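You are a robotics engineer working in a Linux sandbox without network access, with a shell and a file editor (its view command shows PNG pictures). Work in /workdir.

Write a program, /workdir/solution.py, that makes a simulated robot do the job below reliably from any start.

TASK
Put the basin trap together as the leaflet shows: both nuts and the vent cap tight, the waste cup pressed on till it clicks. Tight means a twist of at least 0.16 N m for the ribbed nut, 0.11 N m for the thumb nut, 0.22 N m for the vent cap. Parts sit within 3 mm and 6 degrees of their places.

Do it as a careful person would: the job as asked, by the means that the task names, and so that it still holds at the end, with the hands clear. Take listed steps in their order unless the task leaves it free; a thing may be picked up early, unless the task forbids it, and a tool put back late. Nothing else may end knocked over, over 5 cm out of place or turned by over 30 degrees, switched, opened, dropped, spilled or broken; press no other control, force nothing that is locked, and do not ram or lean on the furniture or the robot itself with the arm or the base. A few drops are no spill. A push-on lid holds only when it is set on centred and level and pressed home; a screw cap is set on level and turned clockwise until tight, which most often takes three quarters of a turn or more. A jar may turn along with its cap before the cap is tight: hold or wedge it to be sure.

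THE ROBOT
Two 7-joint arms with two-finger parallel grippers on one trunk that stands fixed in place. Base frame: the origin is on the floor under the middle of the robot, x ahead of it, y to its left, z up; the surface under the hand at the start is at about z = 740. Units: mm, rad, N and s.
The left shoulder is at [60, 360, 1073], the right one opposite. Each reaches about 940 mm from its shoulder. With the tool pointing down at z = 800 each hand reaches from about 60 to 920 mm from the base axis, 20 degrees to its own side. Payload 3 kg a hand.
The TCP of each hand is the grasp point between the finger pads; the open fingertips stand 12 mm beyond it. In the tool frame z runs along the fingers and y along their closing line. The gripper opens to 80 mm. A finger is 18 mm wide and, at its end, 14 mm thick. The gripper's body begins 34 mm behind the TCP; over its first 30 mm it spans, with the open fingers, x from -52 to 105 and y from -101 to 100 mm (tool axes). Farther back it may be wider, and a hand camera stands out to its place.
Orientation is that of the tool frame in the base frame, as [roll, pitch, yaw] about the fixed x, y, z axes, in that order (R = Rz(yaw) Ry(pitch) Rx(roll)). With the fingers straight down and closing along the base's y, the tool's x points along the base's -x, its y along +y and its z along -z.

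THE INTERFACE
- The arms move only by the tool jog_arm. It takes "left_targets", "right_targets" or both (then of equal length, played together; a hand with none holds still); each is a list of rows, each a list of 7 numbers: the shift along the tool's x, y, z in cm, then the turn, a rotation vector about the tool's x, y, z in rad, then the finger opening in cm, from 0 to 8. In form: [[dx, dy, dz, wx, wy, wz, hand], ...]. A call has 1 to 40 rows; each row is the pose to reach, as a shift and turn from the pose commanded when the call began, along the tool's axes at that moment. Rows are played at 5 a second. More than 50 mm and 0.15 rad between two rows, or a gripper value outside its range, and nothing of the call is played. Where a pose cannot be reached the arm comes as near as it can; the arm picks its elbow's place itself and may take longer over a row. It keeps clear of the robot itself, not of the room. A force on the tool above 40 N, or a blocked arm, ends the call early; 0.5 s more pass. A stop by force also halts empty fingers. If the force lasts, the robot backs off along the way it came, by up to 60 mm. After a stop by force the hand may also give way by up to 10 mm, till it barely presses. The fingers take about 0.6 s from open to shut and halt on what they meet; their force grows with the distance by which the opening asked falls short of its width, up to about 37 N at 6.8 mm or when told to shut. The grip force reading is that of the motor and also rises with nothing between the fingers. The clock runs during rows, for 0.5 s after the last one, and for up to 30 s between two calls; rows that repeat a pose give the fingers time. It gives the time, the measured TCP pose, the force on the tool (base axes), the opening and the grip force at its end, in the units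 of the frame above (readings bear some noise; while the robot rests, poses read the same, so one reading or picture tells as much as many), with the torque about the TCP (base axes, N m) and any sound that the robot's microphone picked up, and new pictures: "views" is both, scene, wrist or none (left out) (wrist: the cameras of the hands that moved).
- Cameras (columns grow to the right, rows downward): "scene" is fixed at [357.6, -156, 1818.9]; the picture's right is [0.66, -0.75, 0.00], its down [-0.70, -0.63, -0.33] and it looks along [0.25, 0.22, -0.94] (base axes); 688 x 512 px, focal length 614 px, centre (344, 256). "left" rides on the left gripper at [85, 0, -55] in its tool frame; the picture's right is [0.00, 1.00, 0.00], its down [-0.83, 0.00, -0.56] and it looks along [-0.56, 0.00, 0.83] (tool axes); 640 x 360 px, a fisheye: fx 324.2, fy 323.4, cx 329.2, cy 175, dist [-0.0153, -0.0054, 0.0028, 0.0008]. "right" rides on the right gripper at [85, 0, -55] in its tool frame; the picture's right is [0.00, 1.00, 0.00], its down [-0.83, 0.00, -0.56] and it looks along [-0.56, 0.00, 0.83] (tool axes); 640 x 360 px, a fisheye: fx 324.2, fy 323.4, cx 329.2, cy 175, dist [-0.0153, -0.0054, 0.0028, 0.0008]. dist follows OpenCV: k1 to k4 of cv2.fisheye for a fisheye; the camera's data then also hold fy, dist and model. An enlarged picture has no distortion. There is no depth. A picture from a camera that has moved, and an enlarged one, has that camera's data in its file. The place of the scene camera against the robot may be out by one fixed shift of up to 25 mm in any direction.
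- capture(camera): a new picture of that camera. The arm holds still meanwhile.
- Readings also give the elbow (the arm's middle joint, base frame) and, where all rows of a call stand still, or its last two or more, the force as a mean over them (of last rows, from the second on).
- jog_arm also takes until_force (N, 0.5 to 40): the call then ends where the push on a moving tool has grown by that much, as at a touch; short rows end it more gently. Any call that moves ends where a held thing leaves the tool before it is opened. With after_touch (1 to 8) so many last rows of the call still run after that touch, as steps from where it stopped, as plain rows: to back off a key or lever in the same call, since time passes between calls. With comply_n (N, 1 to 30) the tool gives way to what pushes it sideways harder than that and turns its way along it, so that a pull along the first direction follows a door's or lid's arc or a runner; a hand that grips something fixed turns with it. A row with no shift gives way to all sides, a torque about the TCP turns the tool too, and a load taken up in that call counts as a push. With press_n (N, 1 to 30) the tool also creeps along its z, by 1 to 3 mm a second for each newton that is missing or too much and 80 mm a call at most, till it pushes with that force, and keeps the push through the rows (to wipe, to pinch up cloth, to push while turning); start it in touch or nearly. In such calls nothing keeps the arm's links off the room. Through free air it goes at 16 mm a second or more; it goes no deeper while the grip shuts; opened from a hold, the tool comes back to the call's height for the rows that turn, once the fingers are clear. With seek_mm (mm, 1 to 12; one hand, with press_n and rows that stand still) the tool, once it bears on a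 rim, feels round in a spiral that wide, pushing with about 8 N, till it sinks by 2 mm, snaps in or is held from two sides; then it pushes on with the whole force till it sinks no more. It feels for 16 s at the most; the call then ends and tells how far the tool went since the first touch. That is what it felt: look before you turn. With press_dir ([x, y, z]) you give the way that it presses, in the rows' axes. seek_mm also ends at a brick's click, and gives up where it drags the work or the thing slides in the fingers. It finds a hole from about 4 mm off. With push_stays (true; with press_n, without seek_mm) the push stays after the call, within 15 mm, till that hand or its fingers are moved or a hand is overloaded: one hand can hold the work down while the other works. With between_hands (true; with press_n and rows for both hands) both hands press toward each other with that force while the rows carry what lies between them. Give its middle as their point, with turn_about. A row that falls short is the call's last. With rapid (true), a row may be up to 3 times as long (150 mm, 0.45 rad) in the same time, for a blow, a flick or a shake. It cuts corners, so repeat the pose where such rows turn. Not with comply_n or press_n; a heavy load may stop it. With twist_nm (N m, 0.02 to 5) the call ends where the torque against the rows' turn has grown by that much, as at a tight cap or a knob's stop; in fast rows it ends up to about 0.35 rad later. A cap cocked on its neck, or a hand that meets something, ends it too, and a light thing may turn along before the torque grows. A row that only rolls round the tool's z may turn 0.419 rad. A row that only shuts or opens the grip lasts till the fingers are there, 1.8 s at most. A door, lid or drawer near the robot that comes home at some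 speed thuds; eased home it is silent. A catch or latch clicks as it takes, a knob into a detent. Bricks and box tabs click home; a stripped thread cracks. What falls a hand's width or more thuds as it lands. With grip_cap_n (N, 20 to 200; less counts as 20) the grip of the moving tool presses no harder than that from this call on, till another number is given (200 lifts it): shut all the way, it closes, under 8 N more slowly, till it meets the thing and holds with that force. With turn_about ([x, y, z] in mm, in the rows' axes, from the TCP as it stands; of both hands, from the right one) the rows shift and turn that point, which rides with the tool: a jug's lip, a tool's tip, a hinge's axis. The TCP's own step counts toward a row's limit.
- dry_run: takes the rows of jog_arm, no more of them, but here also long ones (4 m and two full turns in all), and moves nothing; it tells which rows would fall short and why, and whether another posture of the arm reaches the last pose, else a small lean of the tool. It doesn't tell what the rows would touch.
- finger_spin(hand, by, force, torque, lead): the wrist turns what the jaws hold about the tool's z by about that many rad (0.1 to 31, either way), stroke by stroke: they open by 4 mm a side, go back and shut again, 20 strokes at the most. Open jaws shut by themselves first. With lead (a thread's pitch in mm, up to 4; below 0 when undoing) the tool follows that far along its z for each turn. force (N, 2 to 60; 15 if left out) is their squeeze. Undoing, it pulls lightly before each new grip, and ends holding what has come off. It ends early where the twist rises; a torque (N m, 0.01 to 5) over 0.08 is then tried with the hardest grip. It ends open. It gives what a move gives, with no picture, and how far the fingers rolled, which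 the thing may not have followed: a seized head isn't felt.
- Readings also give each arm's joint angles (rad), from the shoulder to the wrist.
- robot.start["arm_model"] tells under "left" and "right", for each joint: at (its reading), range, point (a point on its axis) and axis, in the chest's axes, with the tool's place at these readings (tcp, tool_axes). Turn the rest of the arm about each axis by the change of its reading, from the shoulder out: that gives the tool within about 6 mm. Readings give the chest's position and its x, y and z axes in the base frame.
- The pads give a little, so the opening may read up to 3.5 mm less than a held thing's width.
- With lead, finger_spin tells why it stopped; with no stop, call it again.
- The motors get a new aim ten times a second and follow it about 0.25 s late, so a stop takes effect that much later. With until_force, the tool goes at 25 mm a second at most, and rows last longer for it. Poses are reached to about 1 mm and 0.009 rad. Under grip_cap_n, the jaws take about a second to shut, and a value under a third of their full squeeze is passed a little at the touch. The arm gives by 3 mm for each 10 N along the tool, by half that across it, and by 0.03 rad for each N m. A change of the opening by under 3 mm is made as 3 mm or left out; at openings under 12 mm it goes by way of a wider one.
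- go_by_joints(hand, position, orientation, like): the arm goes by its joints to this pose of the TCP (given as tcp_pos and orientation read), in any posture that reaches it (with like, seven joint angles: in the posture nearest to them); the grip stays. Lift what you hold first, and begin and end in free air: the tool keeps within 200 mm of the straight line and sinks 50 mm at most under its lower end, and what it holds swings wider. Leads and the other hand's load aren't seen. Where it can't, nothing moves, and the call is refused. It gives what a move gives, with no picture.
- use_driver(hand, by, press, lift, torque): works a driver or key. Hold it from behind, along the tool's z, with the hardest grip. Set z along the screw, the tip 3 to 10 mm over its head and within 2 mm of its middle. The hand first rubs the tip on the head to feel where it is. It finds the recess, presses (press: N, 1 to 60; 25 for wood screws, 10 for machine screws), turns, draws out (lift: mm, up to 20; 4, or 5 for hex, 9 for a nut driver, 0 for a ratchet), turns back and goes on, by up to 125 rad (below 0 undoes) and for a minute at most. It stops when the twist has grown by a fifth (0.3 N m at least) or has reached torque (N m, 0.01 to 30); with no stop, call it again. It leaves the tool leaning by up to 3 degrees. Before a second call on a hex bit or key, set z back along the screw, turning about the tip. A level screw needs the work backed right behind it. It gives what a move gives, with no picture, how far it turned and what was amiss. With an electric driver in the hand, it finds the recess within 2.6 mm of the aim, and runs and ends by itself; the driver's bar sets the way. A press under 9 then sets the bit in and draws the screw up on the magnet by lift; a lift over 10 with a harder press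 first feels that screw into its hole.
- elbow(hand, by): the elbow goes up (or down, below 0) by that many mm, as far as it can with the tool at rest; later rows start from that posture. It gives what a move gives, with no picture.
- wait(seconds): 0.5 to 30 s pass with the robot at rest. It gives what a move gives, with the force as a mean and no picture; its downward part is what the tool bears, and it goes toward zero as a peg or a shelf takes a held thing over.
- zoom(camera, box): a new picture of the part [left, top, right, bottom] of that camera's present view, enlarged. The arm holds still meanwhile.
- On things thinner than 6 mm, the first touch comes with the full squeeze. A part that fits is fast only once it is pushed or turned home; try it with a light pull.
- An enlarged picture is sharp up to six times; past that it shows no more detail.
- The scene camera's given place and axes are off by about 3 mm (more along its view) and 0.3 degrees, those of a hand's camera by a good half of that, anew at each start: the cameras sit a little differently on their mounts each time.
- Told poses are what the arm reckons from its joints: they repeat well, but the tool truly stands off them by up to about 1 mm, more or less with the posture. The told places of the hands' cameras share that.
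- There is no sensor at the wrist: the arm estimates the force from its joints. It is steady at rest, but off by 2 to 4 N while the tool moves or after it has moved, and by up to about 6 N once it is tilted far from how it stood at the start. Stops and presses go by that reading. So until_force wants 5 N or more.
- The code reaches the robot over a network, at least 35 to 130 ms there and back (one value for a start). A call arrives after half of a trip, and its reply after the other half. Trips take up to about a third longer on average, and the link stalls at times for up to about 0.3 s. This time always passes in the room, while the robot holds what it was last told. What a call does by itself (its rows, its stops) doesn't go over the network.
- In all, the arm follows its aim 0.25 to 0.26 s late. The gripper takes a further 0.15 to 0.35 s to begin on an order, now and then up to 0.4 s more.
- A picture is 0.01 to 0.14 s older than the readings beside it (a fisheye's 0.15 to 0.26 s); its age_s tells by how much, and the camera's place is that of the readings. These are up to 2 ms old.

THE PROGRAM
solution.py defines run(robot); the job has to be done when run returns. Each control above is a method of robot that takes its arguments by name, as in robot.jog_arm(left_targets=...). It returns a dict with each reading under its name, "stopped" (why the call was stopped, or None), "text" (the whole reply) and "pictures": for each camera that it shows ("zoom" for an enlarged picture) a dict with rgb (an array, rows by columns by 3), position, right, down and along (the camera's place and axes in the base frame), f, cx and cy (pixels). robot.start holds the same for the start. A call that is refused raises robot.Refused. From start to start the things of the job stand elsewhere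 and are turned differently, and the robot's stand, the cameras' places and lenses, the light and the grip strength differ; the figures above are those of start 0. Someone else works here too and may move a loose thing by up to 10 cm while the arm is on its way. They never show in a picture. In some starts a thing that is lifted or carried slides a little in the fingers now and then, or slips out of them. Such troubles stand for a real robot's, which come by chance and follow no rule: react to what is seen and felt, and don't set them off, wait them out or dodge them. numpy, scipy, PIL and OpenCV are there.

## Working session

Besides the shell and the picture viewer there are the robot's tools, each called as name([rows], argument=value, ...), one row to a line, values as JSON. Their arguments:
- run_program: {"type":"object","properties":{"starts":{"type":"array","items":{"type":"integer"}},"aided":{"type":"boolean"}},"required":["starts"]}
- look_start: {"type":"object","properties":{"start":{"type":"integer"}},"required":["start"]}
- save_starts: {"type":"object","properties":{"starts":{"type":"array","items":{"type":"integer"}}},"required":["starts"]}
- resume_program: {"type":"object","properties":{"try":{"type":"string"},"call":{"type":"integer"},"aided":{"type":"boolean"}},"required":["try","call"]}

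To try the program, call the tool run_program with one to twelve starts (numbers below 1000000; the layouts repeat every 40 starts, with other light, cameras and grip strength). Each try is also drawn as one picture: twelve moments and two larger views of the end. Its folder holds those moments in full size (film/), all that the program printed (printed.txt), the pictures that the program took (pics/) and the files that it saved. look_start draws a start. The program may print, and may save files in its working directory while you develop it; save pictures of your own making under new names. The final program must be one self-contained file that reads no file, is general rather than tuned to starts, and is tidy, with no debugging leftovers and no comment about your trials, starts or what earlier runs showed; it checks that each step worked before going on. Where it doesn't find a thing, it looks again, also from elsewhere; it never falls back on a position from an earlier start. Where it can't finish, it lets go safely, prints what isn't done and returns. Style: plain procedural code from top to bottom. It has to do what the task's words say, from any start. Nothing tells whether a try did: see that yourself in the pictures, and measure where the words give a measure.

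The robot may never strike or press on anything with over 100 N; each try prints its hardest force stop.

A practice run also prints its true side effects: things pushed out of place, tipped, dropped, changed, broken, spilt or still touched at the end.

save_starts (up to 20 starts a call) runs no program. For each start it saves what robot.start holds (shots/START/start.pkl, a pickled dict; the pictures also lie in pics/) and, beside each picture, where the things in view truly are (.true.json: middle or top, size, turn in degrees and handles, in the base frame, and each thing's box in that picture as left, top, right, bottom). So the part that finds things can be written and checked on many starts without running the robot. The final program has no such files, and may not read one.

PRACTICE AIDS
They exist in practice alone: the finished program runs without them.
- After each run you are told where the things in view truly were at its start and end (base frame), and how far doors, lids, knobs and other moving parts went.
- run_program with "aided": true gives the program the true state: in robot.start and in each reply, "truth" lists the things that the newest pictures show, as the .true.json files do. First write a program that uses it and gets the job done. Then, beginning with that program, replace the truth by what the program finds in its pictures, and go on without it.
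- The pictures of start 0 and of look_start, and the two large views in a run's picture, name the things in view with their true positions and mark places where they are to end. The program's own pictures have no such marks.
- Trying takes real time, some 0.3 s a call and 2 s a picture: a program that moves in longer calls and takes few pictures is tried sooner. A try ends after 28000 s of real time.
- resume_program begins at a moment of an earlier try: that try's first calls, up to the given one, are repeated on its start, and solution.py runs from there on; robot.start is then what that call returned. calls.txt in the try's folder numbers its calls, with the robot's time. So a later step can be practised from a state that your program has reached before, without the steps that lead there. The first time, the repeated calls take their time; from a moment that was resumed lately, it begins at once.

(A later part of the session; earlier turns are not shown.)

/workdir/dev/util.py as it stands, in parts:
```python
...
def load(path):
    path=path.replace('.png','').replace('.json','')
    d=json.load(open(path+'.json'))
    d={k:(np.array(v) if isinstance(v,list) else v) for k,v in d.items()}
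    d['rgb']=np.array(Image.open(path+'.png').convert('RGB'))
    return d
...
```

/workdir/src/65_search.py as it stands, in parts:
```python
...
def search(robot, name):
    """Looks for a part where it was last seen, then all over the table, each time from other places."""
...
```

```bash
cd /workdir; sed -n '/== mount washer/,$p' runs/043_start136/log.txt | grep -v "FIT.*examine" | cut -c1-200 | head -150
```

```text
[71 t170] == mount washer
[73 t176]   FIT 15 aim_at washer [693.42 234.37 756.7 ] d(tool) [-1.8 -5.6  0.3] tilt [-0.4 -0. ] up 0 share 0.99 sup 70 col 0.85  true [693.0, 236.0, 761.0] tilt 0
[74 t177] take<fetch  l [708.2 244.1 783.7] w 15.2 F [-0.8 -0.2 -1.2]  
[75 t179] take<fetch  l [707.9 244.7 770.4] w 15.2 F [-0.8 -0.5 -0.2] {'until_force': 5} ['TOUCH']
[76 t180] take<fetch  l [708.1 244.4 771.6] w 15.2 F [-1.1 -0.2 -0.8]  
[77 t182] take<fetch  l [708.1 244.1 771.6] w 4.9 F [-1.3  0.2 -0.8]  
[78 t184] take<fetch  l [708.  244.4 796.9] w 4.9 F [-0.2 -1.8 -1. ]  
[81 t188]   FIT 16 check_load washer [588.68 112.42 958.96] d(tool) [-1.5 -0.9  0.8] tilt [-0.1 -0.4] up 7 share 0.95 sup 40 col 0.94  true [589.0, 114.0, 964.0] tilt 7
[82 t188]   FIT 17 set_on pipe [589.64 114.23 834.73] d(tool) [ 0.1  0.3 -0.2] tilt [-0.6  6.4] up 0 share 0.94 sup 36 col 0.97  true [590.0, 116.0, 877.0] tilt 0
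[83 t191] set_on<mount  l [602.3 120.  941.8] w 4.9 F [-0.2 -0.8 -0.9]  
[84 t193] set_on<mount  l [603.1 120.1 936.8] w 4.9 F [ 0.  -0.8 -0.2]  
[85 t194] set_on<mount  l [604.8 121.  936.7] w 4.9 F [-0.8 -1.  -0.4]  
[86 t194] set_on<mount  l [605.3 120.9 933.9] w 4.9 F [-1.3  0.5  1.2] {'until_force': 6} 
[87 t195] set_on<mount  l [606.3 121.3 933.3] w 4.9 F [-1.4 -0.3  1.4]  
[88 t198] let_go<set_on  l [606.5 121.3 932.9] w 18.2 F [-1.2 -1.2 -1. ]  
[89 t199] let_go<set_on  l [606.3 120.7 968.4] w 18.2 F [-0.8  0.9 -1.1]  
[89 t199] == in_place washer
[91 t202]   FIT 18 in_place washer [589.39 114.85 858.33] d(tool) [ 1.  -0.1  6.7] tilt [-0.  -0.1] up 0 share 0.47 sup -17 col 0.01  true [591.0, 116.0, 917.0] tilt 25
[91 t202]   FIT 19 in_place washer [588.96 116.   859.02] d(tool) [ 2.2 -0.1  6. ] tilt [-5.9 -0.9] up 6 share 0.51 sup -15 col 0.01  true [591.0, 116.0, 917.0] tilt 25
[91 t202]   -> False
[91 t202] !! TROUBLE in mount the blue washer is not where it should be
[91 t202] == mount washer
[91 t202] == search washer
[94 t206]   -> (array([589.64, 113.75, 912.82]), array([0.32, 0.26, 0.91]))
[96 t218]   FIT 46 aim_at washer [589.72 113.77 913.03] d(tool) [-0.   0.1 -0.2] tilt [-0.1 19.6] up 25 share 0.99 sup 66 col 0.95  true [591.0, 116.0, 917.0] tilt 25
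[97 t220] take<fetch  l [577.6 104.4 947.1] w 20.5 F [-0.8 -0.7 -1.3]  
[98 t221] take<fetch  l [578.3 104.2 928.9] w 20.5 F [-0.2 -1.1  0.5] {'until_force': 5} 
[99 t222] take<fetch  l [578.3 104.4 934. ] w 20.5 F [-1.4 -1.1  0.2]  
[100 t224] take<fetch  l [578.2 104.6 933.9] w 4.9 F [-1.  -0.9  0.2]  
[101 t225] take<fetch  l [578.2 104.6 959.1] w 4.9 F [ 0.  -1.1  0. ] {'until_force': 15} 
[103 t228]   FIT 47 check_load washer [588.79 112.93 958.26] d(tool) [-0.5 -0.6  1.7] tilt [ 0.1 -0.8] up 5 share 0.97 sup 42 col 0.94  true [590.0, 115.0, 963.0] tilt 6
[104 t228]   FIT 48 set_on pipe [590.14 113.92 834.45] d(tool) [-0.4  0.6 -0. ] tilt [-0.1 -6.1] up 0 share 0.96 sup 37 col 0.98  true [590.0, 115.0, 877.0] tilt 0
[105 t230] set_on<mount  l [578.3 110.  947.5] w 0.0 F [-2.1 -0.4 -0.1]  ['stopped in row 5 (left hand): the held thing left the tool; the commanded pose is now the measured one']
[105 t230] !! TROUBLE in mount the blue washer slipped out of the fingers
[105 t230] == mount washer
[105 t230] == search washer
[108 t233]   -> (array([594.46, 112.24, 912.16]), array([ 0.71, -0.27,  0.65]))
[110 t247]   FIT 75 aim_at washer [593.59 112.54 912.43] d(tool) [-0.  -0.9  0.2] tilt [ 0.2 19.1] up 50 share 0.98 sup 53 col 0.95  true [597.0, 113.0, 916.0] tilt 50
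[111 t249] take<fetch  l [589.7 114.2 950.6] w 20.5 F [-0.1  0.8  0.2]  
[112 t250] take<fetch  l [589.7 114.1 943.7] w 20.5 F [-0.5  0.5  1.4] {'until_force': 5} ['TOUCH']
[113 t252] take<fetch  l [589.8 114.1 943.7] w 20.5 F [-0.8  0.5  1.4]  
[114 t253] take<fetch  l [588.7 114.1 970.4] w 20.5 F [-1.  -0.5 -0.2]  
[114 t253] !! TROUBLE in mount the blue washer is not where it should be
[114 t253] == mount washer
[114 t253] == search washer
[120 t280]   -> (array([595.02, 113.26, 911.76]), array([ 0.74, -0.29,  0.61]))
[124 t305]   FIT 128 aim_at washer [594.21 112.36 912.03] d(tool) [-1.1 -0.5  0. ] tilt [-0.6 18.9] up 52 share 0.99 sup 54 col 0.95  true [598.0, 112.0, 915.0] tilt 52
[125 t306] take<fetch  l [591.6 113.7 951.6] w 19.8 F [-1.4  1.5  1.3]  
[126 t308] take<fetch  l [591.9 113.4 943.4] w 19.8 F [-0.7  0.7  1.8] {'until_force': 5} ['TOUCH']
[127 t309] take<fetch  l [591.9 113.4 943.4] w 19.8 F [-0.8  0.7  1.6]  
[128 t310] take<fetch  l [591.1 113.9 970.2] w 19.8 F [-0.8  0.5  0.2]  
[128 t310] !! TROUBLE in mount the blue washer is not where it should be
[128 t310] == mount washer
[128 t310] == search washer
[135 t338]   -> (array([595.97, 112.51, 912.33]), array([ 0.72, -0.31,  0.62]))
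[139 t362]   FIT 181 aim_at washer [594.57 112.42 912.09] d(tool) [-0.6 -0.9  0.9] tilt [ 1.2 20.9] up 54 share 0.99 sup 57 col 0.97  true [598.0, 112.0, 915.0] tilt 54
[140 t363] take<fetch  l [591.3 113.6 951.7] w 19.8 F [0.1 0.7 0.6]  
[141 t365] take<fetch  l [591.  113.5 943.8] w 19.8 F [-0.2  1.1  0.9] {'until_force': 5} ['TOUCH']
[142 t366] take<fetch  l [591.5 113.4 943.7] w 19.8 F [0.  1.2 0.2]  
[143 t367] take<fetch  l [591.9 114.  970.4] w 19.8 F [-0.5  1.2  0.4]  
[143 t367] !! TROUBLE in mount the blue washer is not where it should be
[143 t367] == mount washer
[143 t367] == search washer
[149 t389] go_by_joints<park go_by_joints l [ 350.5  429.9 1123. ] w 79.8 F [-1.7 -0.5 -1. ]  
[151 t395]   -> (array([595.78, 111.85, 912.28]), array([ 0.72, -0.34,  0.61]))
[155 t419]   FIT 234 aim_at washer [594.54 112.05 912.2 ] d(tool) [-0.3 -1.   0.7] tilt [ 0.9 21.4] up 55 share 0.98 sup 57 col 0.97  true [598.0, 112.0, 915.0] tilt 55
[156 t421] take<fetch  l [591.9 113.  952.4] w 19.8 F [-0.7  0.7  0.5]  
[157 t422] take<fetch  l [592.4 113.  943.4] w 19.8 F [-0.7  0.7  1.9] {'until_force': 5} ['TOUCH']
[158 t424] take<fetch  l [592.4 113.  943.4] w 19.8 F [-0.8  0.8  1.5]  
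[159 t425] take<fetch  l [591.5 113.5 970.2] w 19.8 F [-0.2 -0.4 -0.3]  
[159 t425] !! TROUBLE in mount the blue washer is not where it should be
[159 t425] == mount washer
[159 t425] == search washer
[166 t452]   -> (array([596.01, 111.12, 912.79]), array([ 0.71, -0.35,  0.61]))
[170 t475]   FIT 287 aim_at washer [594.22 112.3  911.89] d(tool) [ 0.3 -1.3  1.9] tilt [ 1.3 21.9] up 55 share 0.98 sup 57 col 0.97  true [598.0, 112.0, 915.0] tilt 56
[171 t476] take<fetch  l [592.6 114.1 952.7] w 20.1 F [-0.9  0.2  0.2]  
[172 t478] take<fetch  l [592.7 113.8 943.2] w 19.8 F [-1.   0.   2.2] {'until_force': 5} ['TOUCH']
[173 t479] take<fetch  l [592.7 113.8 943.2] w 20.1 F [-1.   0.3  2. ]  
[174 t481] take<fetch  l [591.9 114.8 970.5] w 20.1 F [-0.9  1.3  0. ]  
[174 t481] !! TROUBLE in mount the blue washer is not where it should be
[174 t481] == mount washer
[174 t481] == search washer
[180 t502] raise_elbow<park elbow l [ 351.4  429.7 1124. ] w 80.2 F [-1.3 -1.8 -0.6] {'by': 200} ['left hand out of reach, approached as far as the arm can: row 1']
[181 t503] go_by_joints<park go_by_joints l [ 350.2  429.6 1123.1] w 80.2 F [-2.2 -2.1 -1.1]  
[191 t539]   -> nut[652, 580, 740]0.84 ring[615, 461, 757]0.84 seat[400, -7, 740]0.83 float[685, 122, 740]0.87 cap[416, -229, 740]0.93 cup[477, 60, 740]0.92 gasket[671, 310, 757]0.74 strainer[640, 389
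[208 t579]   -> nut[649, 577, 740]0.78 ring[613, 462, 757]0.86 seat[399, -7, 740]0.80 float[683, 122, 740]0.90 cap[417, -231, 740]0.87 cup[476, 61, 740]0.86 gasket[669, 311, 757]0.72 strainer[639, 391
[208 t579] !! TROUBLE in search the blue washer is not to be seen
[208 t579] !! TROUBLE in mount the blue washer is not to be seen
[209 t587] park<persist  r [ 349.9 -429.5 1121.3] w 80.2 F [1.2 2.4 1.5]  
[209 t587] END mounted 1 real 640 s cpu 157 s
```

```bash
cd /workdir; sed -n '/== mount ring/,$p' runs/043_start178/log.txt | grep -v "FIT.*examine" | cut -c1-200 | head -60; grep -c . data/shift1.txt; grep -E "NO " data/shift1.txt
```

```text
[163 t475] == mount ring
[166 t482]   FIT 28 aim_at ring [829.31 477.97 756.6 ] d(tool) [ 2.  -0.8  0.4] tilt [ 0.2 -0.4] up 0 share 0.98 sup 77 col 0.92  true [830.0, 477.0, 759.0] tilt 0
[167 t484] take<fetch  l [814.1 489.9 783.2] w 15.2 F [0.8 0.5 0.6]  
[168 t486] take<fetch  l [814.6 490.7 769. ] w 15.2 F [0.4 0.7 0.6] {'until_force': 5} ['TOUCH']
[169 t487] take<fetch  l [813.5 490.5 770.5] w 15.2 F [-0.9 -0.5 -0.3]  
[170 t490] take<fetch  l [813.5 490.4 770.4] w 5.5 F [-1.   0.6  0.1]  
[171 t491] take<fetch  l [813.2 490.2 795.1] w 5.5 F [-0.1  1.2 -1.6]  
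[173 t497]   FIT 29 check_load ring [780.61  28.85 922.73] d(tool) [0.7 0.7 0.8] tilt [ 0.1 -0.1] up 6 share 0.99 sup 54 col 0.79  true [781.0, 28.0, 926.0] tilt 6
[174 t497]   FIT 30 set_on vent [789.67  26.34 885.39] d(tool) [-0.3  0.4 -0.3] tilt [0.  6.3] up 0 share 0.86 sup 42  
[175 t500] set_on<mount  l [785.5  43.1 906.6] w 5.5 F [-0.4 -0.2 -0.5]  
[176 t502] set_on<mount  l [785.9  42.3 902.2] w 5.5 F [-0.9  0.9 -0.9]  
[177 t503] set_on<mount  l [785.6  44.5 903. ] w 5.5 F [ 0.3  0.6 -1.5]  
[178 t504] set_on<mount  l [786.4  44.7 899.2] w 5.5 F [-0.7 -2.   2.9] {'until_force': 6} 
[179 t505] set_on<mount  l [785.7  46.2 898.4] w 5.5 F [1.5 1.3 1.4]  
[180 t507] let_go<set_on  l [785.7  46.2 898.4] w 16.5 F [1.4 0.9 0.4]  
[181 t509] let_go<set_on  l [785.2  46.5 933.3] w 16.5 F [-0.8  0.4  0.1]  
[181 t509] == in_place ring
[184 t514]   FIT 31 in_place ring [789.26  25.54 874.35] d(tool) [-0.3 -0.3 -7.4] tilt [0.1 0.2] up 0 share 0.58 sup -11 col 0.85  true [790.0, 26.0, 881.0] tilt 17
[184 t514]   FIT 32 in_place ring [789.7   24.76 876.56] d(tool) [-1.2 -0.1 -9.6] tilt [15.  -4.7] up 16 share 0.81 sup 25 col 0.94  true [790.0, 26.0, 881.0] tilt 17
[184 t514]   -> False
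[184 t514] !! TROUBLE in mount the red ring is not where it should be
[184 t514] == mount ring
[184 t514] == search ring
[187 t517]   -> (array([789.77,  25.6 , 878.02]), array([-0.21,  0.21,  0.95]))
[187 t517] == bring ring
[187 t517]   -> False
[187 t517] !! TROUBLE in mount no hand gets at the red ring
[187 t517] == mount ring
[187 t517] == search ring
[189 t526]   -> (array([789.71,  25.73, 877.84]), array([-0.21,  0.21,  0.95]))
[189 t526] == bring ring
[189 t526]   -> False
[189 t526] !! TROUBLE in mount no hand gets at the red ring
[189 t526] == mount ring
[189 t526] == search ring
[191 t536]   -> (array([789.63,  25.59, 878.27]), array([-0.21,  0.21,  0.95]))
[191 t536] == bring ring
[191 t536]   -> False
[191 t536] !! TROUBLE in mount no hand gets at the red ring
[191 t536] == mount ring
[191 t536] == search ring
[193 t545]   -> (array([789.47,  25.73, 877.97]), array([-0.21,  0.21,  0.95]))
[193 t545] == bring ring
[193 t545]   -> False
[193 t545] !! TROUBLE in mount no hand gets at the red ring
[193 t545] == mount ring
[193 t545] == search ring
[195 t554]   -> (array([789.66,  25.68, 878.01]), array([-0.21,  0.21,  0.95]))
[195 t554] == bring ring
[195 t554]   -> False
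[195 t554] !! TROUBLE in mount no hand gets at the red ring
[195 t554] == mount ring
[195 t554] == search ring
[197 t563]   -> (array([789.77,  25.55, 877.94]), array([-0.21,  0.21,  0.95]))
[197 t563] == bring ring
[197 t563]   -> False
[197 t563] !! TROUBLE in mount no hand gets at the red ring
[197 t563] == mount ring
[197 t563] == search ring
[199 t572]   -> (array([789.56,  25.48, 877.75]), array([-0.21,  0.21,  0.95]))
89
3 [  0. 100.] [591.  21.]: [push] [thumb NO WAY [662.  -4. 740.]] (holder left 6) 18s
3 [-50.  50.] [541. -29.]: [push] [thumb NO WAY [612. -54. 740.]] (holder left 6) 15s
```

```bash
cd /workdir; for f in runs/03[789]_*/log.txt runs/04[23]_*/log.txt; do echo -n "${f:5:13} "; grep -E "FIT.* in_place (washer|ring|gasket)" $f | awk '{n=$6; for(i=1;i<=NF;i++) if($i=="in_place") n=$(i+1); k=$1; if(k!=last){ s=$0; sub(/.*true/,"",s); printf "%s%s | ", n, s}; last=k}' | sed 's/\.0//g'; echo; done | cut -c1-260
```

```text
037_start47/l washer [539, -185, 869] tilt 0 | ring [541, -275, 870] tilt 0 | gasket [539, -185, 943] tilt 0 | 
037_start50/l washer [490, -35, 869] tilt 0 | ring [489, -125, 870] tilt 0 | gasket [491, -35, 943] tilt 0 | 
038_start42/l washer [539, 15, 869] tilt 0 | ring [540, -74, 870] tilt 0 | gasket [542, 15, 943] tilt 0 | 
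038_start45/l washer [589, 165, 869] tilt 0 | ring [591, 75, 870] tilt 0 | gasket [592, 166, 945] tilt 5 | gasket [592, 165, 943] tilt 0 | 
038_start46/l washer [639, 65, 872] tilt 8 | washer [639, 64, 869] tilt 0 | ring [640, -25, 870] tilt 0 | gasket [641, 65, 943] tilt 0 | 
038_start48/l washer [690, 14, 869] tilt 0 | ring [690, -74, 870] tilt 0 | gasket [691, 15, 943] tilt 0 | 
038_start49/l washer [539, 16, 869] tilt 0 | ring [541, -75, 870] tilt 0 | gasket [542, 14, 945] tilt 5 | gasket [541, 15, 943] tilt 0 | 
038_start51/l washer [589, 115, 916] tilt 15 | washer [591, 116, 869] tilt 0 | ring [591, 25, 870] tilt 0 | gasket [591, 115, 943] tilt 0 | 
039_start41/l washer [590, -35, 917] tilt 17 | washer [591, -34, 917] tilt 17 | washer [591, -36, 869] tilt 0 | ring [591, -125, 870] tilt 0 | gasket [591, -35, 943] tilt 0 | 
039_start44/l washer [690, 14, 869] tilt 0 | ring [690, -74, 870] tilt 0 | gasket [691, 15, 943] tilt 0 | 
039_start52/l washer [640, 15, 869] tilt 0 | ring [641, -75, 870] tilt 0 | gasket [640, 15, 943] tilt 0 | 
039_start53/l washer [739, 16, 869] tilt 0 | ring [741, -74, 870] tilt 0 | 
039_start54/l washer [639, 15, 869] tilt 0 | ring [641, -75, 870] tilt 0 | gasket [641, 15, 943] tilt 0 | 
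039_start55/l washer [689, 114, 869] tilt 0 | ring [691, 25, 870] tilt 0 | gasket [691, 116, 943] tilt 0 | 
039_start56/l washer [590, 114, 869] tilt 0 | ring [591, 25, 870] tilt 0 | gasket [591, 115, 943] tilt 0 | 
039_start59/l washer [638, 165, 869] tilt 0 | ring [640, 75, 870] tilt 0 | gasket [641, 165, 943] tilt 0 | 
039_start83/l washer [591, -35, 869] tilt 0 | ring [591, -125, 870] tilt 0 | gasket [591, -35, 943] tilt 0 | 
039_start98/l washer [789, 114, 869] tilt 0 | ring [790, 26, 870] tilt 0 | gasket [791, 120, 946] tilt 7 | gasket [791, 120, 946] tilt 7 | gasket [792, 120, 946] tilt 7 | 
042_start120/ washer [690, 115, 869] tilt 0 | ring [691, 26, 870] tilt 0 | gasket [691, 116, 943] tilt 0 | 
042_start121/ washer [590, -34, 869] tilt 0 | 
042_start122/ washer [541, 14, 869] tilt 0 | ring [541, -75, 870] tilt 0 | gasket [541, 15, 943] tilt 0 | 
042_start123/ washer [589, -33, 869] tilt 0 | ring [590, -124, 870] tilt 0 | gasket [591, -35, 943] tilt 0 | 
042_start125/ washer [589, 164, 869] tilt 0 | ring [590, 75, 870] tilt 0 | gasket [591, 165, 943] tilt 0 | 
042_start127/ washer [539, -185, 869] tilt 0 | ring [540, -274, 870] tilt 0 | gasket [539, -185, 943] tilt 0 | 
042_start130/ washer [490, -34, 869] tilt 0 | ring [490, -125, 870] tilt 0 | gasket [491, -35, 943] tilt 0 | 
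042_start133/ washer [740, 14, 869] tilt 0 | ring [739, -75, 870] tilt 0 | gasket [740, 17, 943] tilt 0 | 
042_start137/ washer [590, 17, 869] tilt 0 | ring [590, -75, 870] tilt 0 | gasket [591, 14, 943] tilt 0 | 
042_start138/ washer [790, 115, 869] tilt 0 | ring [790, 26, 870] tilt 0 | gasket [789, 117, 943] tilt 0 | 
042_start53/l washer [740, 16, 869] tilt 0 | ring [740, -74, 870] tilt 0 | gasket [739, 17, 943] tilt 0 | 
042_start98/l washer [791, 116, 869] tilt 0 | ring [790, 26, 870] tilt 0 | gasket [790, 116, 943] tilt 0 | 
043_start124/ washer [692, 15, 917] tilt 24 | washer [690, 15, 915] tilt 14 | washer [691, 16, 869] tilt 0 | ring [690, -74, 870] tilt 0 | gasket [691, 16, 943] tilt 0 | 
043_start126/ washer [640, 65, 869] tilt 0 | ring [640, -25, 870] tilt 0 | gasket [641, 65, 943] tilt 0 | 
043_start128/ washer [690, 15, 869] tilt 0 | ring [690, -75, 870] tilt 0 | gasket [691, 16, 943] tilt 0 | 
043_start129/ washer [540, 15, 869] tilt 0 | ring [540, -75, 870] tilt 0 | gasket [541, 15, 945] tilt 4 | gasket [540, 14, 943] tilt 0 | 
043_start131/ washer [589, 115, 916] tilt 12 | washer [589, 115, 869] tilt 0 | ring [591, 25, 870] tilt 0 | gasket [591, 115, 943] tilt 0 | 
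043_start132/ washer [641, 14, 869] tilt 0 | ring [641, -75, 870] tilt 0 | gasket [641, 15, 943] tilt 0 | 
043_start134/ washer [640, 15, 869] tilt 0 | ring [640, -74, 870] tilt 0 | gasket [641, 15, 943] tilt 0 | 
043_start135/ washer [689, 115, 877] tilt 8 | washer [689, 115, 869] tilt 0 | ring [690, 26, 870] tilt 0 | gasket [691, 115, 945] tilt 4 | gasket [691, 115, 943] tilt 0 | 
043_start136/ washer [591, 116, 917] tilt 25 | 
043_start139/ washer [640, 165, 869] tilt 0 | ring [641, 75, 870] tilt 0 | gasket [641, 166, 943] tilt 0 | 
043_start161/ washer [589, -36, 869] tilt 0 | ring [591, -125, 870] tilt 0 | gasket [591, -35, 943] tilt 0 | 
043_start178/ washer [790, 115, 869] tilt 0 | ring [790, 26, 881] tilt 17 | 
```

```bash
cd /workdir; python3 - <<'EOF'
import sys; sys.path.insert(0,'dev')
import cv2,glob,numpy as np
fs=['runs/043_start136/fit_016_washer.jpg','runs/043_start136/fit_018_washer.jpg','runs/043_start136/fit_046_washer.jpg','runs/043_start136/fit_075_washer.jpg','runs/043_start178/fit_029_ring.jpg','runs/043_start178/fit_032_ring.jpg']
ims=[cv2.resize(cv2.imread(f),(480,480)) for f in fs]
cv2.imwrite('pics/m1.png',np.vstack([np.hstack(ims[:3]),np.hstack(ims[3:])]))
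EOF
```

```text
(no output)
```

View /workdir/pics/m1.png

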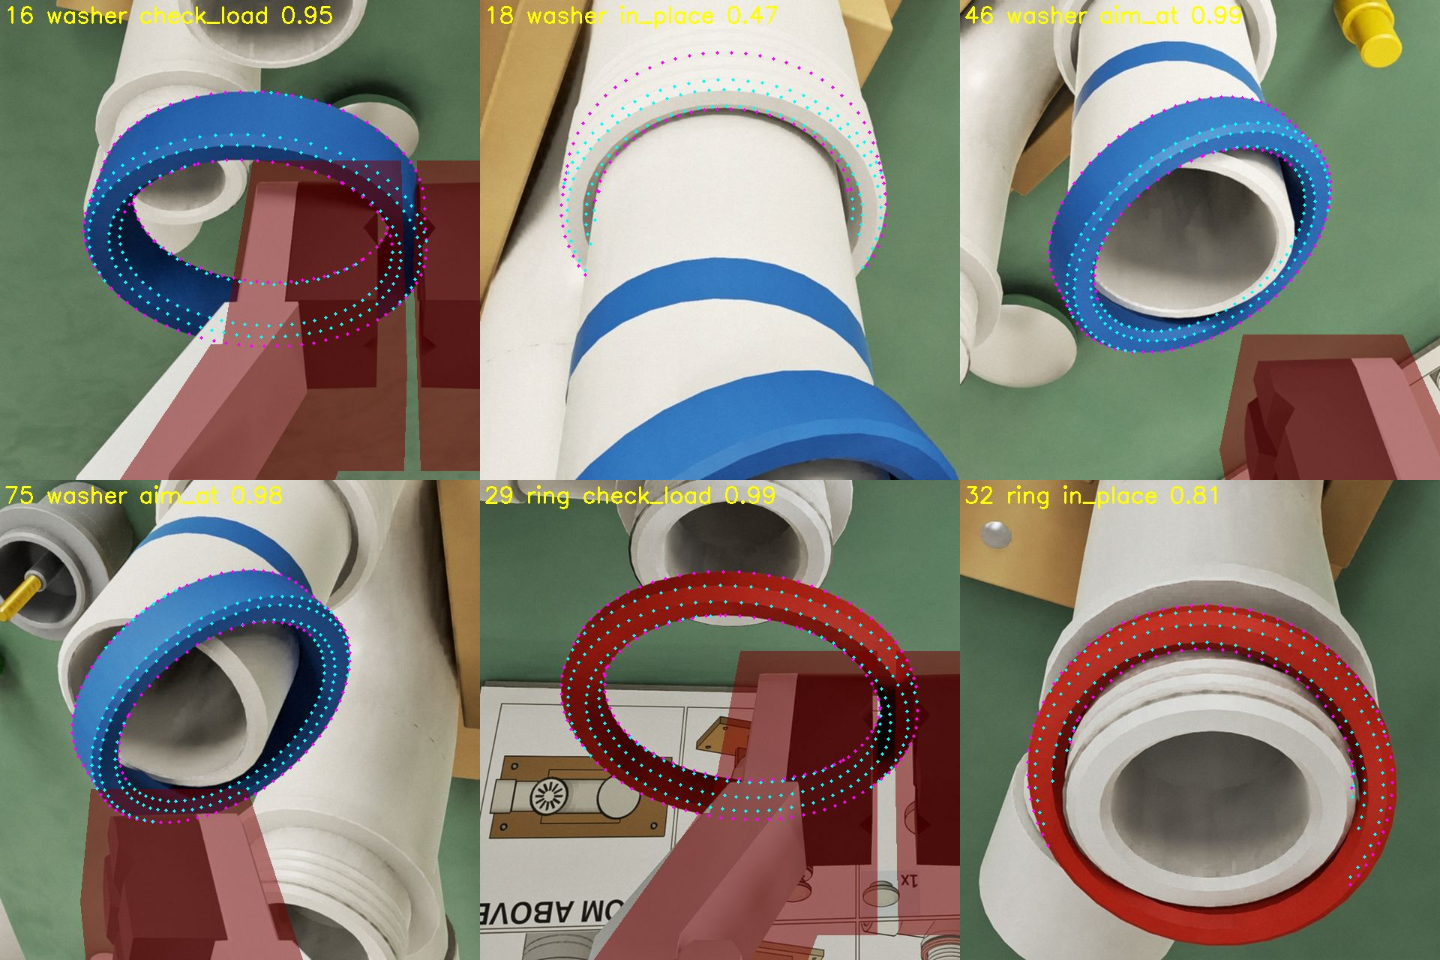

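```bash
cd /workdir; cat > dev/t_rings.py <<'EOF'
import pickle,glob,sys,re,numpy as np
from scipy.spatial.transform import Rotation as Ro
np.set_printoptions(suppress=True,precision=1,linewidth=220)
TOP={'washer':919.5,'ring':885,'gasket':865+35.1+44.3}
rows=[]
for d in sorted(sum((glob.glob('runs/%s_*'%a) for a in sys.argv[2:]),[])):
    try: log=open(d+'/log.txt').read().split('\n')
    except Exception: continue
    calls={}; fh=open(d+'/calls.pkl','rb')
    while True:
        try: n,name,who,k,r=pickle.load(fh); calls[n]=(name,who,k,r)
        except Exception: break
    name=sys.argv[1]; cl=None
    for i,l in enumerate(log):
        m=re.match(r'\[(\d+) t\d+\]   FIT (\d+) (\w+) (\w+)',l)
        if not m: continue
        n,f,who,part=int(m[1]),int(m[2]),m[3],m[4]
        if who=='check_load' and part==name: cl=(n,pickle.load(open(d+'/fit_%03d_%s.pkl'%(f,part),'rb'))); guide=None
        if who=='set_on' and cl and n==cl[0]+1: guide=pickle.load(open(d+'/fit_%03d_%s.pkl'%(f,part),'rb'))
        if who=='in_place' and part==name and cl:
            out=pickle.load(open(d+'/fit_%03d_%s.pkl'%(f,part),'rb'))['true']
            lg=[c for c in sorted(calls) if cl[0]<c<n and calls[c][1].startswith('let_go')]
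            if not lg: cl=None; continue
            lg=lg[0]; h='left' if 'left_targets' in calls[lg][2] else 'right'
            P=lambda c:(np.array(calls[c][3][h+'_tcp_pos']),Ro.from_euler('xyz',calls[c][3][h+'_orientation']).as_matrix())
            c0=max(c for c in calls if c<cl[0]); at,R=P(c0); foot=(cl[1]['out'][0]-at)@R; ax=cl[1]['out'][1]@R
            far=R@foot*[1,1,0]; far/=np.linalg.norm(far); side=np.cross([0,0,1],far)
            dn=max(c for c in calls if c<lg and 'until_force' in calls[c][2])
            s=''
            for c in (dn,lg-1):
                at,R=P(c); F=at+R@foot; A=R@ax; o=F-guide['out'][0]
                s+=' | tip %.1f off far %.1f side %.1f depth near %.1f far %.1f Fz %.1f'%((at+R[:,2]*12.3)[2]-TOP[name],o@far,o@side,TOP[name]-(F[2]+17*A@far),TOP[name]-(F[2]-17*A@far),calls[c][3][h+'_ft_force'][2]-calls[dn-1][3][h+'_ft_force'][2])
            nx=[x for x in log[i:i+60] if re.search(r'\]   -> \(array',x)]
            hi=''
            if out and out['tilt']>1 and nx:
                a=np.array(eval(re.findall(r'array\((\[.*?\])\)',nx[0])[1])); hi='low side at %.0f deg from far'%np.degrees(np.arctan2(a@side,a@far))
            print(d[5:].ljust(12),h[0],'grip %.1f'%(foot[2]-12.3),'T' if calls[dn][3]['stopped'] else '-',s,'=> %s'%((out['centre'][2],out['tilt']) if out else '?',),hi)
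            cl=None
EOF
python3 dev/t_rings.py washer 038 039 042 043; echo;  python3 dev/t_rings.py ring 038 039 042 043
```

```text
038_start42  l grip 1.8 -  | tip 1.1 off far -0.5 side -0.3 depth near 1.1 far 4.2 Fz 2.6 | tip 0.5 off far -0.0 side -0.2 depth near 1.6 far 2.2 Fz 1.2 => (869.0, 0) 
038_start45  l grip 2.5 -  | tip 1.4 off far -0.4 side 0.0 depth near 1.2 far 5.0 Fz 2.6 | tip 0.7 off far 0.2 side -0.2 depth near 1.8 far 2.7 Fz 1.6 => (869.0, 0) 
038_start46  l grip 2.5 -  | tip 0.8 off far -0.4 side 0.5 depth near 1.8 far 5.3 Fz 2.4 | tip 0.2 off far 0.5 side 0.2 depth near 2.3 far 3.2 Fz 2.4 => (872.0, 8) low side at 0 deg from far
038_start48  l grip 1.7 -  | tip 0.5 off far -0.1 side 0.3 depth near 1.3 far 4.9 Fz 0.7 | tip 0.1 off far 0.4 side 0.4 depth near 1.6 far 2.8 Fz -1.5 => (869.0, 0) 
038_start49  l grip 2.2 -  | tip 1.4 off far -0.5 side 0.3 depth near 1.0 far 4.5 Fz 2.0 | tip 0.9 off far -0.5 side 0.3 depth near 1.4 far 2.1 Fz 3.3 => (869.0, 0) 
038_start51  l grip 6.1 -  | tip 4.0 off far -0.1 side -0.5 depth near 2.3 far 5.9 Fz 0.9 | tip 2.9 off far 0.7 side -0.5 depth near 3.3 far 3.8 Fz 0.0 => (916.0, 15) low side at 6 deg from far
039_start41  l grip 2.7 -  | tip 1.7 off far -0.5 side 0.0 depth near 0.9 far 4.7 Fz 1.2 | tip 1.2 off far -0.3 side -0.2 depth near 1.4 far 2.3 Fz -1.1 => (917.0, 17) low side at -171 deg from far
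039_start44  l grip 2.0 T  | tip 1.4 off far -0.5 side 0.0 depth near 0.7 far 4.6 Fz 0.2 | tip 0.7 off far 0.2 side -0.2 depth near 1.4 far 2.0 Fz 0.2 => (869.0, 0) 
039_start52  l grip 1.9 -  | tip 1.1 off far -0.6 side 0.6 depth near 1.0 far 4.5 Fz 3.5 | tip 0.6 off far -0.0 side 0.8 depth near 1.4 far 2.2 Fz 2.4 => (869.0, 0) 
039_start53  l grip 2.6 -  | tip 1.6 off far -0.4 side 0.4 depth near 1.2 far 4.8 Fz 2.3 | tip 1.0 off far -0.0 side 0.2 depth near 1.8 far 2.4 Fz 1.4 => (869.0, 0) 
039_start54  l grip 2.6 -  | tip 1.0 off far -0.3 side 0.0 depth near 1.7 far 5.5 Fz 0.3 | tip 0.8 off far -0.3 side 0.4 depth near 1.8 far 2.7 Fz 1.2 => (869.0, 0) 
039_start55  l grip 2.7 -  | tip 1.5 off far -0.8 side -0.1 depth near 1.2 far 4.7 Fz 1.9 | tip 1.0 off far -0.6 side -0.4 depth near 1.7 far 2.6 Fz -0.7 => (869.0, 0) 
039_start56  l grip 3.7 -  | tip 1.5 off far -0.7 side 0.0 depth near 2.0 far 6.0 Fz 2.9 | tip 0.6 off far 0.2 side -0.4 depth near 3.0 far 4.4 Fz -0.3 => (869.0, 0) 
039_start59  l grip 3.2 -  | tip 1.8 off far -0.2 side -0.2 depth near 1.4 far 5.1 Fz 2.2 | tip 1.3 off far 0.7 side -0.1 depth near 1.9 far 2.8 Fz 1.1 => (869.0, 0) 
039_start83  l grip 2.4 -  | tip 1.4 off far -0.3 side -0.0 depth near 1.2 far 4.9 Fz 2.3 | tip 1.0 off far 0.7 side 0.2 depth near 1.5 far 2.6 Fz 3.3 => (869.0, 0) 
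039_start98  l grip 1.8 -  | tip 0.8 off far -0.8 side -0.3 depth near 0.9 far 5.2 Fz 2.4 | tip 0.4 off far -0.4 side -1.0 depth near 1.3 far 2.5 Fz 0.2 => (869.0, 0) 
042_start120 l grip 1.3 -  | tip 1.1 off far -1.1 side -0.1 depth near 0.4 far 4.5 Fz 0.3 | tip 0.4 off far -0.1 side 0.4 depth near 0.9 far 1.8 Fz 1.7 => (869.0, 0) 
042_start121 l grip 2.8 -  | tip 1.3 off far -0.7 side 0.4 depth near 1.8 far 5.3 Fz 3.2 | tip 0.8 off far 0.1 side 0.1 depth near 2.2 far 3.0 Fz 1.8 => (869.0, 0) 
042_start122 r grip 3.0 T  | tip 1.6 off far -0.1 side -0.1 depth near 1.7 far 5.1 Fz 1.1 | tip 1.0 off far -0.4 side -0.1 depth near 2.2 far 3.0 Fz 0.5 => (869.0, 0) 
042_start123 l grip 3.6 -  | tip 1.8 off far -0.3 side -0.1 depth near 2.0 far 5.6 Fz 1.1 | tip 1.3 off far 0.3 side 0.1 depth near 2.4 far 3.0 Fz 3.1 => (869.0, 0) 
042_start125 l grip 1.4 -  | tip 1.0 off far -0.4 side 0.1 depth near 0.5 far 4.4 Fz 3.7 | tip 0.6 off far 0.0 side 0.6 depth near 0.9 far 1.9 Fz 3.6 => (869.0, 0) 
042_start127 l grip 1.3 -  | tip 0.7 off far -0.5 side 0.5 depth near 0.6 far 4.3 Fz 2.1 | tip 0.3 off far 0.2 side 0.1 depth near 1.0 far 1.9 Fz 1.7 => (869.0, 0) 
042_start130 l grip 2.6 -  | tip 1.5 off far -0.4 side 0.2 depth near 1.1 far 4.6 Fz 3.1 | tip 1.0 off far 0.5 side 0.4 depth near 1.6 far 2.4 Fz 2.1 => (869.0, 0) 
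042_start133 l grip 2.2 -  | tip 1.2 off far -0.4 side 0.2 depth near 1.0 far 4.7 Fz 1.8 | tip 0.5 off far -0.1 side 0.5 depth near 1.7 far 2.4 Fz -0.7 => (869.0, 0) 
042_start137 l grip 1.6 -  | tip 1.1 off far -0.7 side 0.2 depth near 0.6 far 4.3 Fz 2.4 | tip 0.5 off far 0.4 side 0.2 depth near 1.1 far 2.0 Fz 1.4 => (869.0, 0) 
042_start138 l grip 2.3 -  | tip 1.1 off far -0.2 side -0.2 depth near 1.3 far 5.0 Fz 3.3 | tip 0.7 off far 0.3 side -0.0 depth near 1.6 far 2.3 Fz 1.9 => (869.0, 0) 
042_start53  l grip 3.9 -  | tip 2.0 off far -0.5 side -0.2 depth near 2.0 far 5.5 Fz 1.1 | tip 1.6 off far -0.6 side -0.1 depth near 2.4 far 3.4 Fz 0.9 => (869.0, 0) 
042_start98  l grip 0.1 -  | tip 0.7 off far -0.6 side 0.9 depth near -0.6 far 3.1 Fz 5.2 | tip 0.2 off far -0.4 side 0.4 depth near -0.1 far 0.9 Fz 4.2 => (869.0, 0) 
043_start124 l grip 2.6 -  | tip 1.5 off far -0.2 side 0.5 depth near 1.1 far 4.9 Fz 3.4 | tip 1.1 off far 0.4 side 0.6 depth near 1.4 far 2.2 Fz 4.1 => (917.0, 24) low side at 167 deg from far
043_start124 l grip 2.6 -  | tip 1.9 off far -0.2 side -0.6 depth near 0.6 far 4.4 Fz 4.4 | tip 1.3 off far 0.2 side -0.4 depth near 1.2 far 2.2 Fz 3.1 => (915.0, 14) low side at 7 deg from far
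043_start126 l grip 3.1 T  | tip 1.9 off far -0.3 side 0.2 depth near 1.4 far 5.1 Fz 0.9 | tip 1.5 off far 0.3 side -0.0 depth near 1.7 far 2.7 Fz 0.5 => (869.0, 0) 
043_start128 l grip 3.2 -  | tip 2.0 off far -0.2 side 0.0 depth near 1.3 far 5.0 Fz 3.4 | tip 1.6 off far 0.6 side -0.5 depth near 1.6 far 2.3 Fz 1.7 => (869.0, 0) 
043_start129 l grip 2.2 -  | tip 1.1 off far -0.2 side 0.3 depth near 1.4 far 4.7 Fz 4.5 | tip 0.2 off far 0.3 side 0.6 depth near 2.1 far 2.9 Fz 3.3 => (869.0, 0) 
043_start131 l grip 3.1 -  | tip 1.6 off far -0.6 side 0.1 depth near 1.7 far 5.7 Fz 2.0 | tip 1.0 off far 0.7 side 0.3 depth near 2.2 far 3.3 Fz 3.2 => (916.0, 12) low side at 35 deg from far
043_start132 l grip 2.4 -  | tip 1.5 off far -1.0 side 0.5 depth near 1.1 far 4.6 Fz 1.9 | tip 0.8 off far -1.4 side 0.0 depth near 1.7 far 2.4 Fz 0.5 => (869.0, 0) 
043_start134 l grip 2.5 -  | tip 1.4 off far -0.7 side -0.2 depth near 1.6 far 4.7 Fz 0.7 | tip 1.0 off far 0.2 side 0.3 depth near 1.9 far 2.2 Fz -0.3 => (869.0, 0) 
043_start135 l grip 2.9 -  | tip 1.2 off far -0.3 side -0.1 depth near 2.0 far 5.5 Fz 0.1 | tip 0.5 off far 0.6 side 0.3 depth near 2.6 far 3.1 Fz 0.6 => (877.0, 8) low side at 130 deg from far
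043_start136 l grip 3.1 -  | tip 2.2 off far -0.4 side 0.2 depth near 1.0 far 4.9 Fz 1.6 | tip 1.5 off far -0.1 side -0.1 depth near 1.5 far 2.6 Fz 1.8 => (917.0, 25) low side at -165 deg from far
043_start139 l grip 1.5 -  | tip 0.2 off far -0.2 side -0.4 depth near 1.3 far 5.2 Fz 1.1 | tip -0.3 off far 0.5 side -0.2 depth near 1.8 far 2.8 Fz -0.9 => (869.0, 0) 
043_start161 l grip 3.3 -  | tip 1.4 off far -0.6 side -0.3 depth near 1.9 far 5.5 Fz 1.7 | tip 0.7 off far -0.4 side -0.9 depth near 2.6 far 3.4 Fz -0.5 => (869.0, 0) 
043_start178 l grip 1.7 -  | tip 1.1 off far -0.5 side 0.5 depth near 0.5 far 4.3 Fz 1.5 | tip 0.6 off far 0.3 side 0.3 depth near 1.0 far 2.1 Fz 3.0 => (869.0, 0) 

038_start42  l grip 1.2 T  | tip 2.0 off far -0.4 side 0.0 depth near -0.3 far 3.3 Fz 0.2 | tip 1.4 off far 0.2 side -0.3 depth near -0.1 far 0.7 Fz -0.3 => (870.0, 0) 
038_start45  l grip 2.5 T  | tip 2.1 off far -0.1 side 0.1 depth near 0.9 far 4.3 Fz -0.1 | tip 1.6 off far 0.6 side 0.4 depth near 1.1 far 1.8 Fz -0.6 => (870.0, 0) 
038_start46  l grip 1.4 -  | tip 1.5 off far 0.2 side -0.3 depth near 0.4 far 3.7 Fz 1.8 | tip 0.9 off far 0.4 side -0.4 depth near 0.7 far 1.3 Fz 0.3 => (870.0, 0) 
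038_start48  l grip 0.4 T  | tip 1.4 off far -0.4 side 0.4 depth near -0.7 far 3.3 Fz 1.3 | tip 0.8 off far -0.4 side 0.8 depth near -0.3 far 1.1 Fz 0.1 => (870.0, 0) 
038_start49  l grip 1.8 -  | tip 2.3 off far -0.7 side -0.4 depth near -0.1 far 3.4 Fz 3.8 | tip 1.6 off far 0.1 side -0.2 depth near 0.3 far 1.0 Fz 3.1 => (870.0, 0) 
038_start51  l grip 2.4 T  | tip 2.2 off far -0.7 side -0.3 depth near 0.7 far 4.0 Fz -2.5 | tip 1.4 off far 0.0 side 0.7 depth near 1.2 far 1.7 Fz 0.7 => (870.0, 0) 
039_start41  l grip 2.1 -  | tip 2.7 off far -0.4 side -0.1 depth near -0.4 far 3.2 Fz 3.6 | tip 1.9 off far 0.0 side -0.2 depth near 0.2 far 1.1 Fz 1.1 => (870.0, 0) 
039_start44  l grip 1.4 -  | tip 2.1 off far 0.1 side -0.0 depth near -0.3 far 3.3 Fz 3.3 | tip 1.4 off far 0.5 side -0.3 depth near 0.1 far 1.2 Fz 3.4 => (870.0, 0) 
039_start52  l grip 1.7 -  | tip 2.0 off far -0.4 side -0.2 depth near 0.0 far 3.8 Fz 2.9 | tip 1.2 off far 0.4 side -0.6 depth near 0.6 far 1.4 Fz 1.9 => (870.0, 0) 
039_start53  l grip 1.7 -  | tip 3.8 off far -0.4 side -1.8 depth near -1.5 far 1.5 Fz 0.0 | tip 4.0 off far -0.3 side -2.0 depth near -2.0 far -1.7 Fz -0.6 => (870.0, 0) 
039_start54  l grip 1.7 T  | tip 2.0 off far -0.6 side 0.1 depth near -0.0 far 3.7 Fz 2.3 | tip 1.1 off far 0.1 side -0.2 depth near 0.7 far 1.6 Fz 1.2 => (870.0, 0) 
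039_start55  l grip 2.5 T  | tip 2.4 off far -0.7 side 0.2 depth near 0.5 far 4.0 Fz 0.2 | tip 1.5 off far -0.1 side 0.2 depth near 1.1 far 2.1 Fz 0.8 => (870.0, 0) Traceback (most recent call last):
  File "/workdir/dev/t_rings.py", line 31, in <module>
    at,R=P(c); F=at+R@foot; A=R@ax; o=F-guide['out'][0]
                                        ~~~~~^^^^^^^
TypeError: 'NoneType' object is not subscriptable
```

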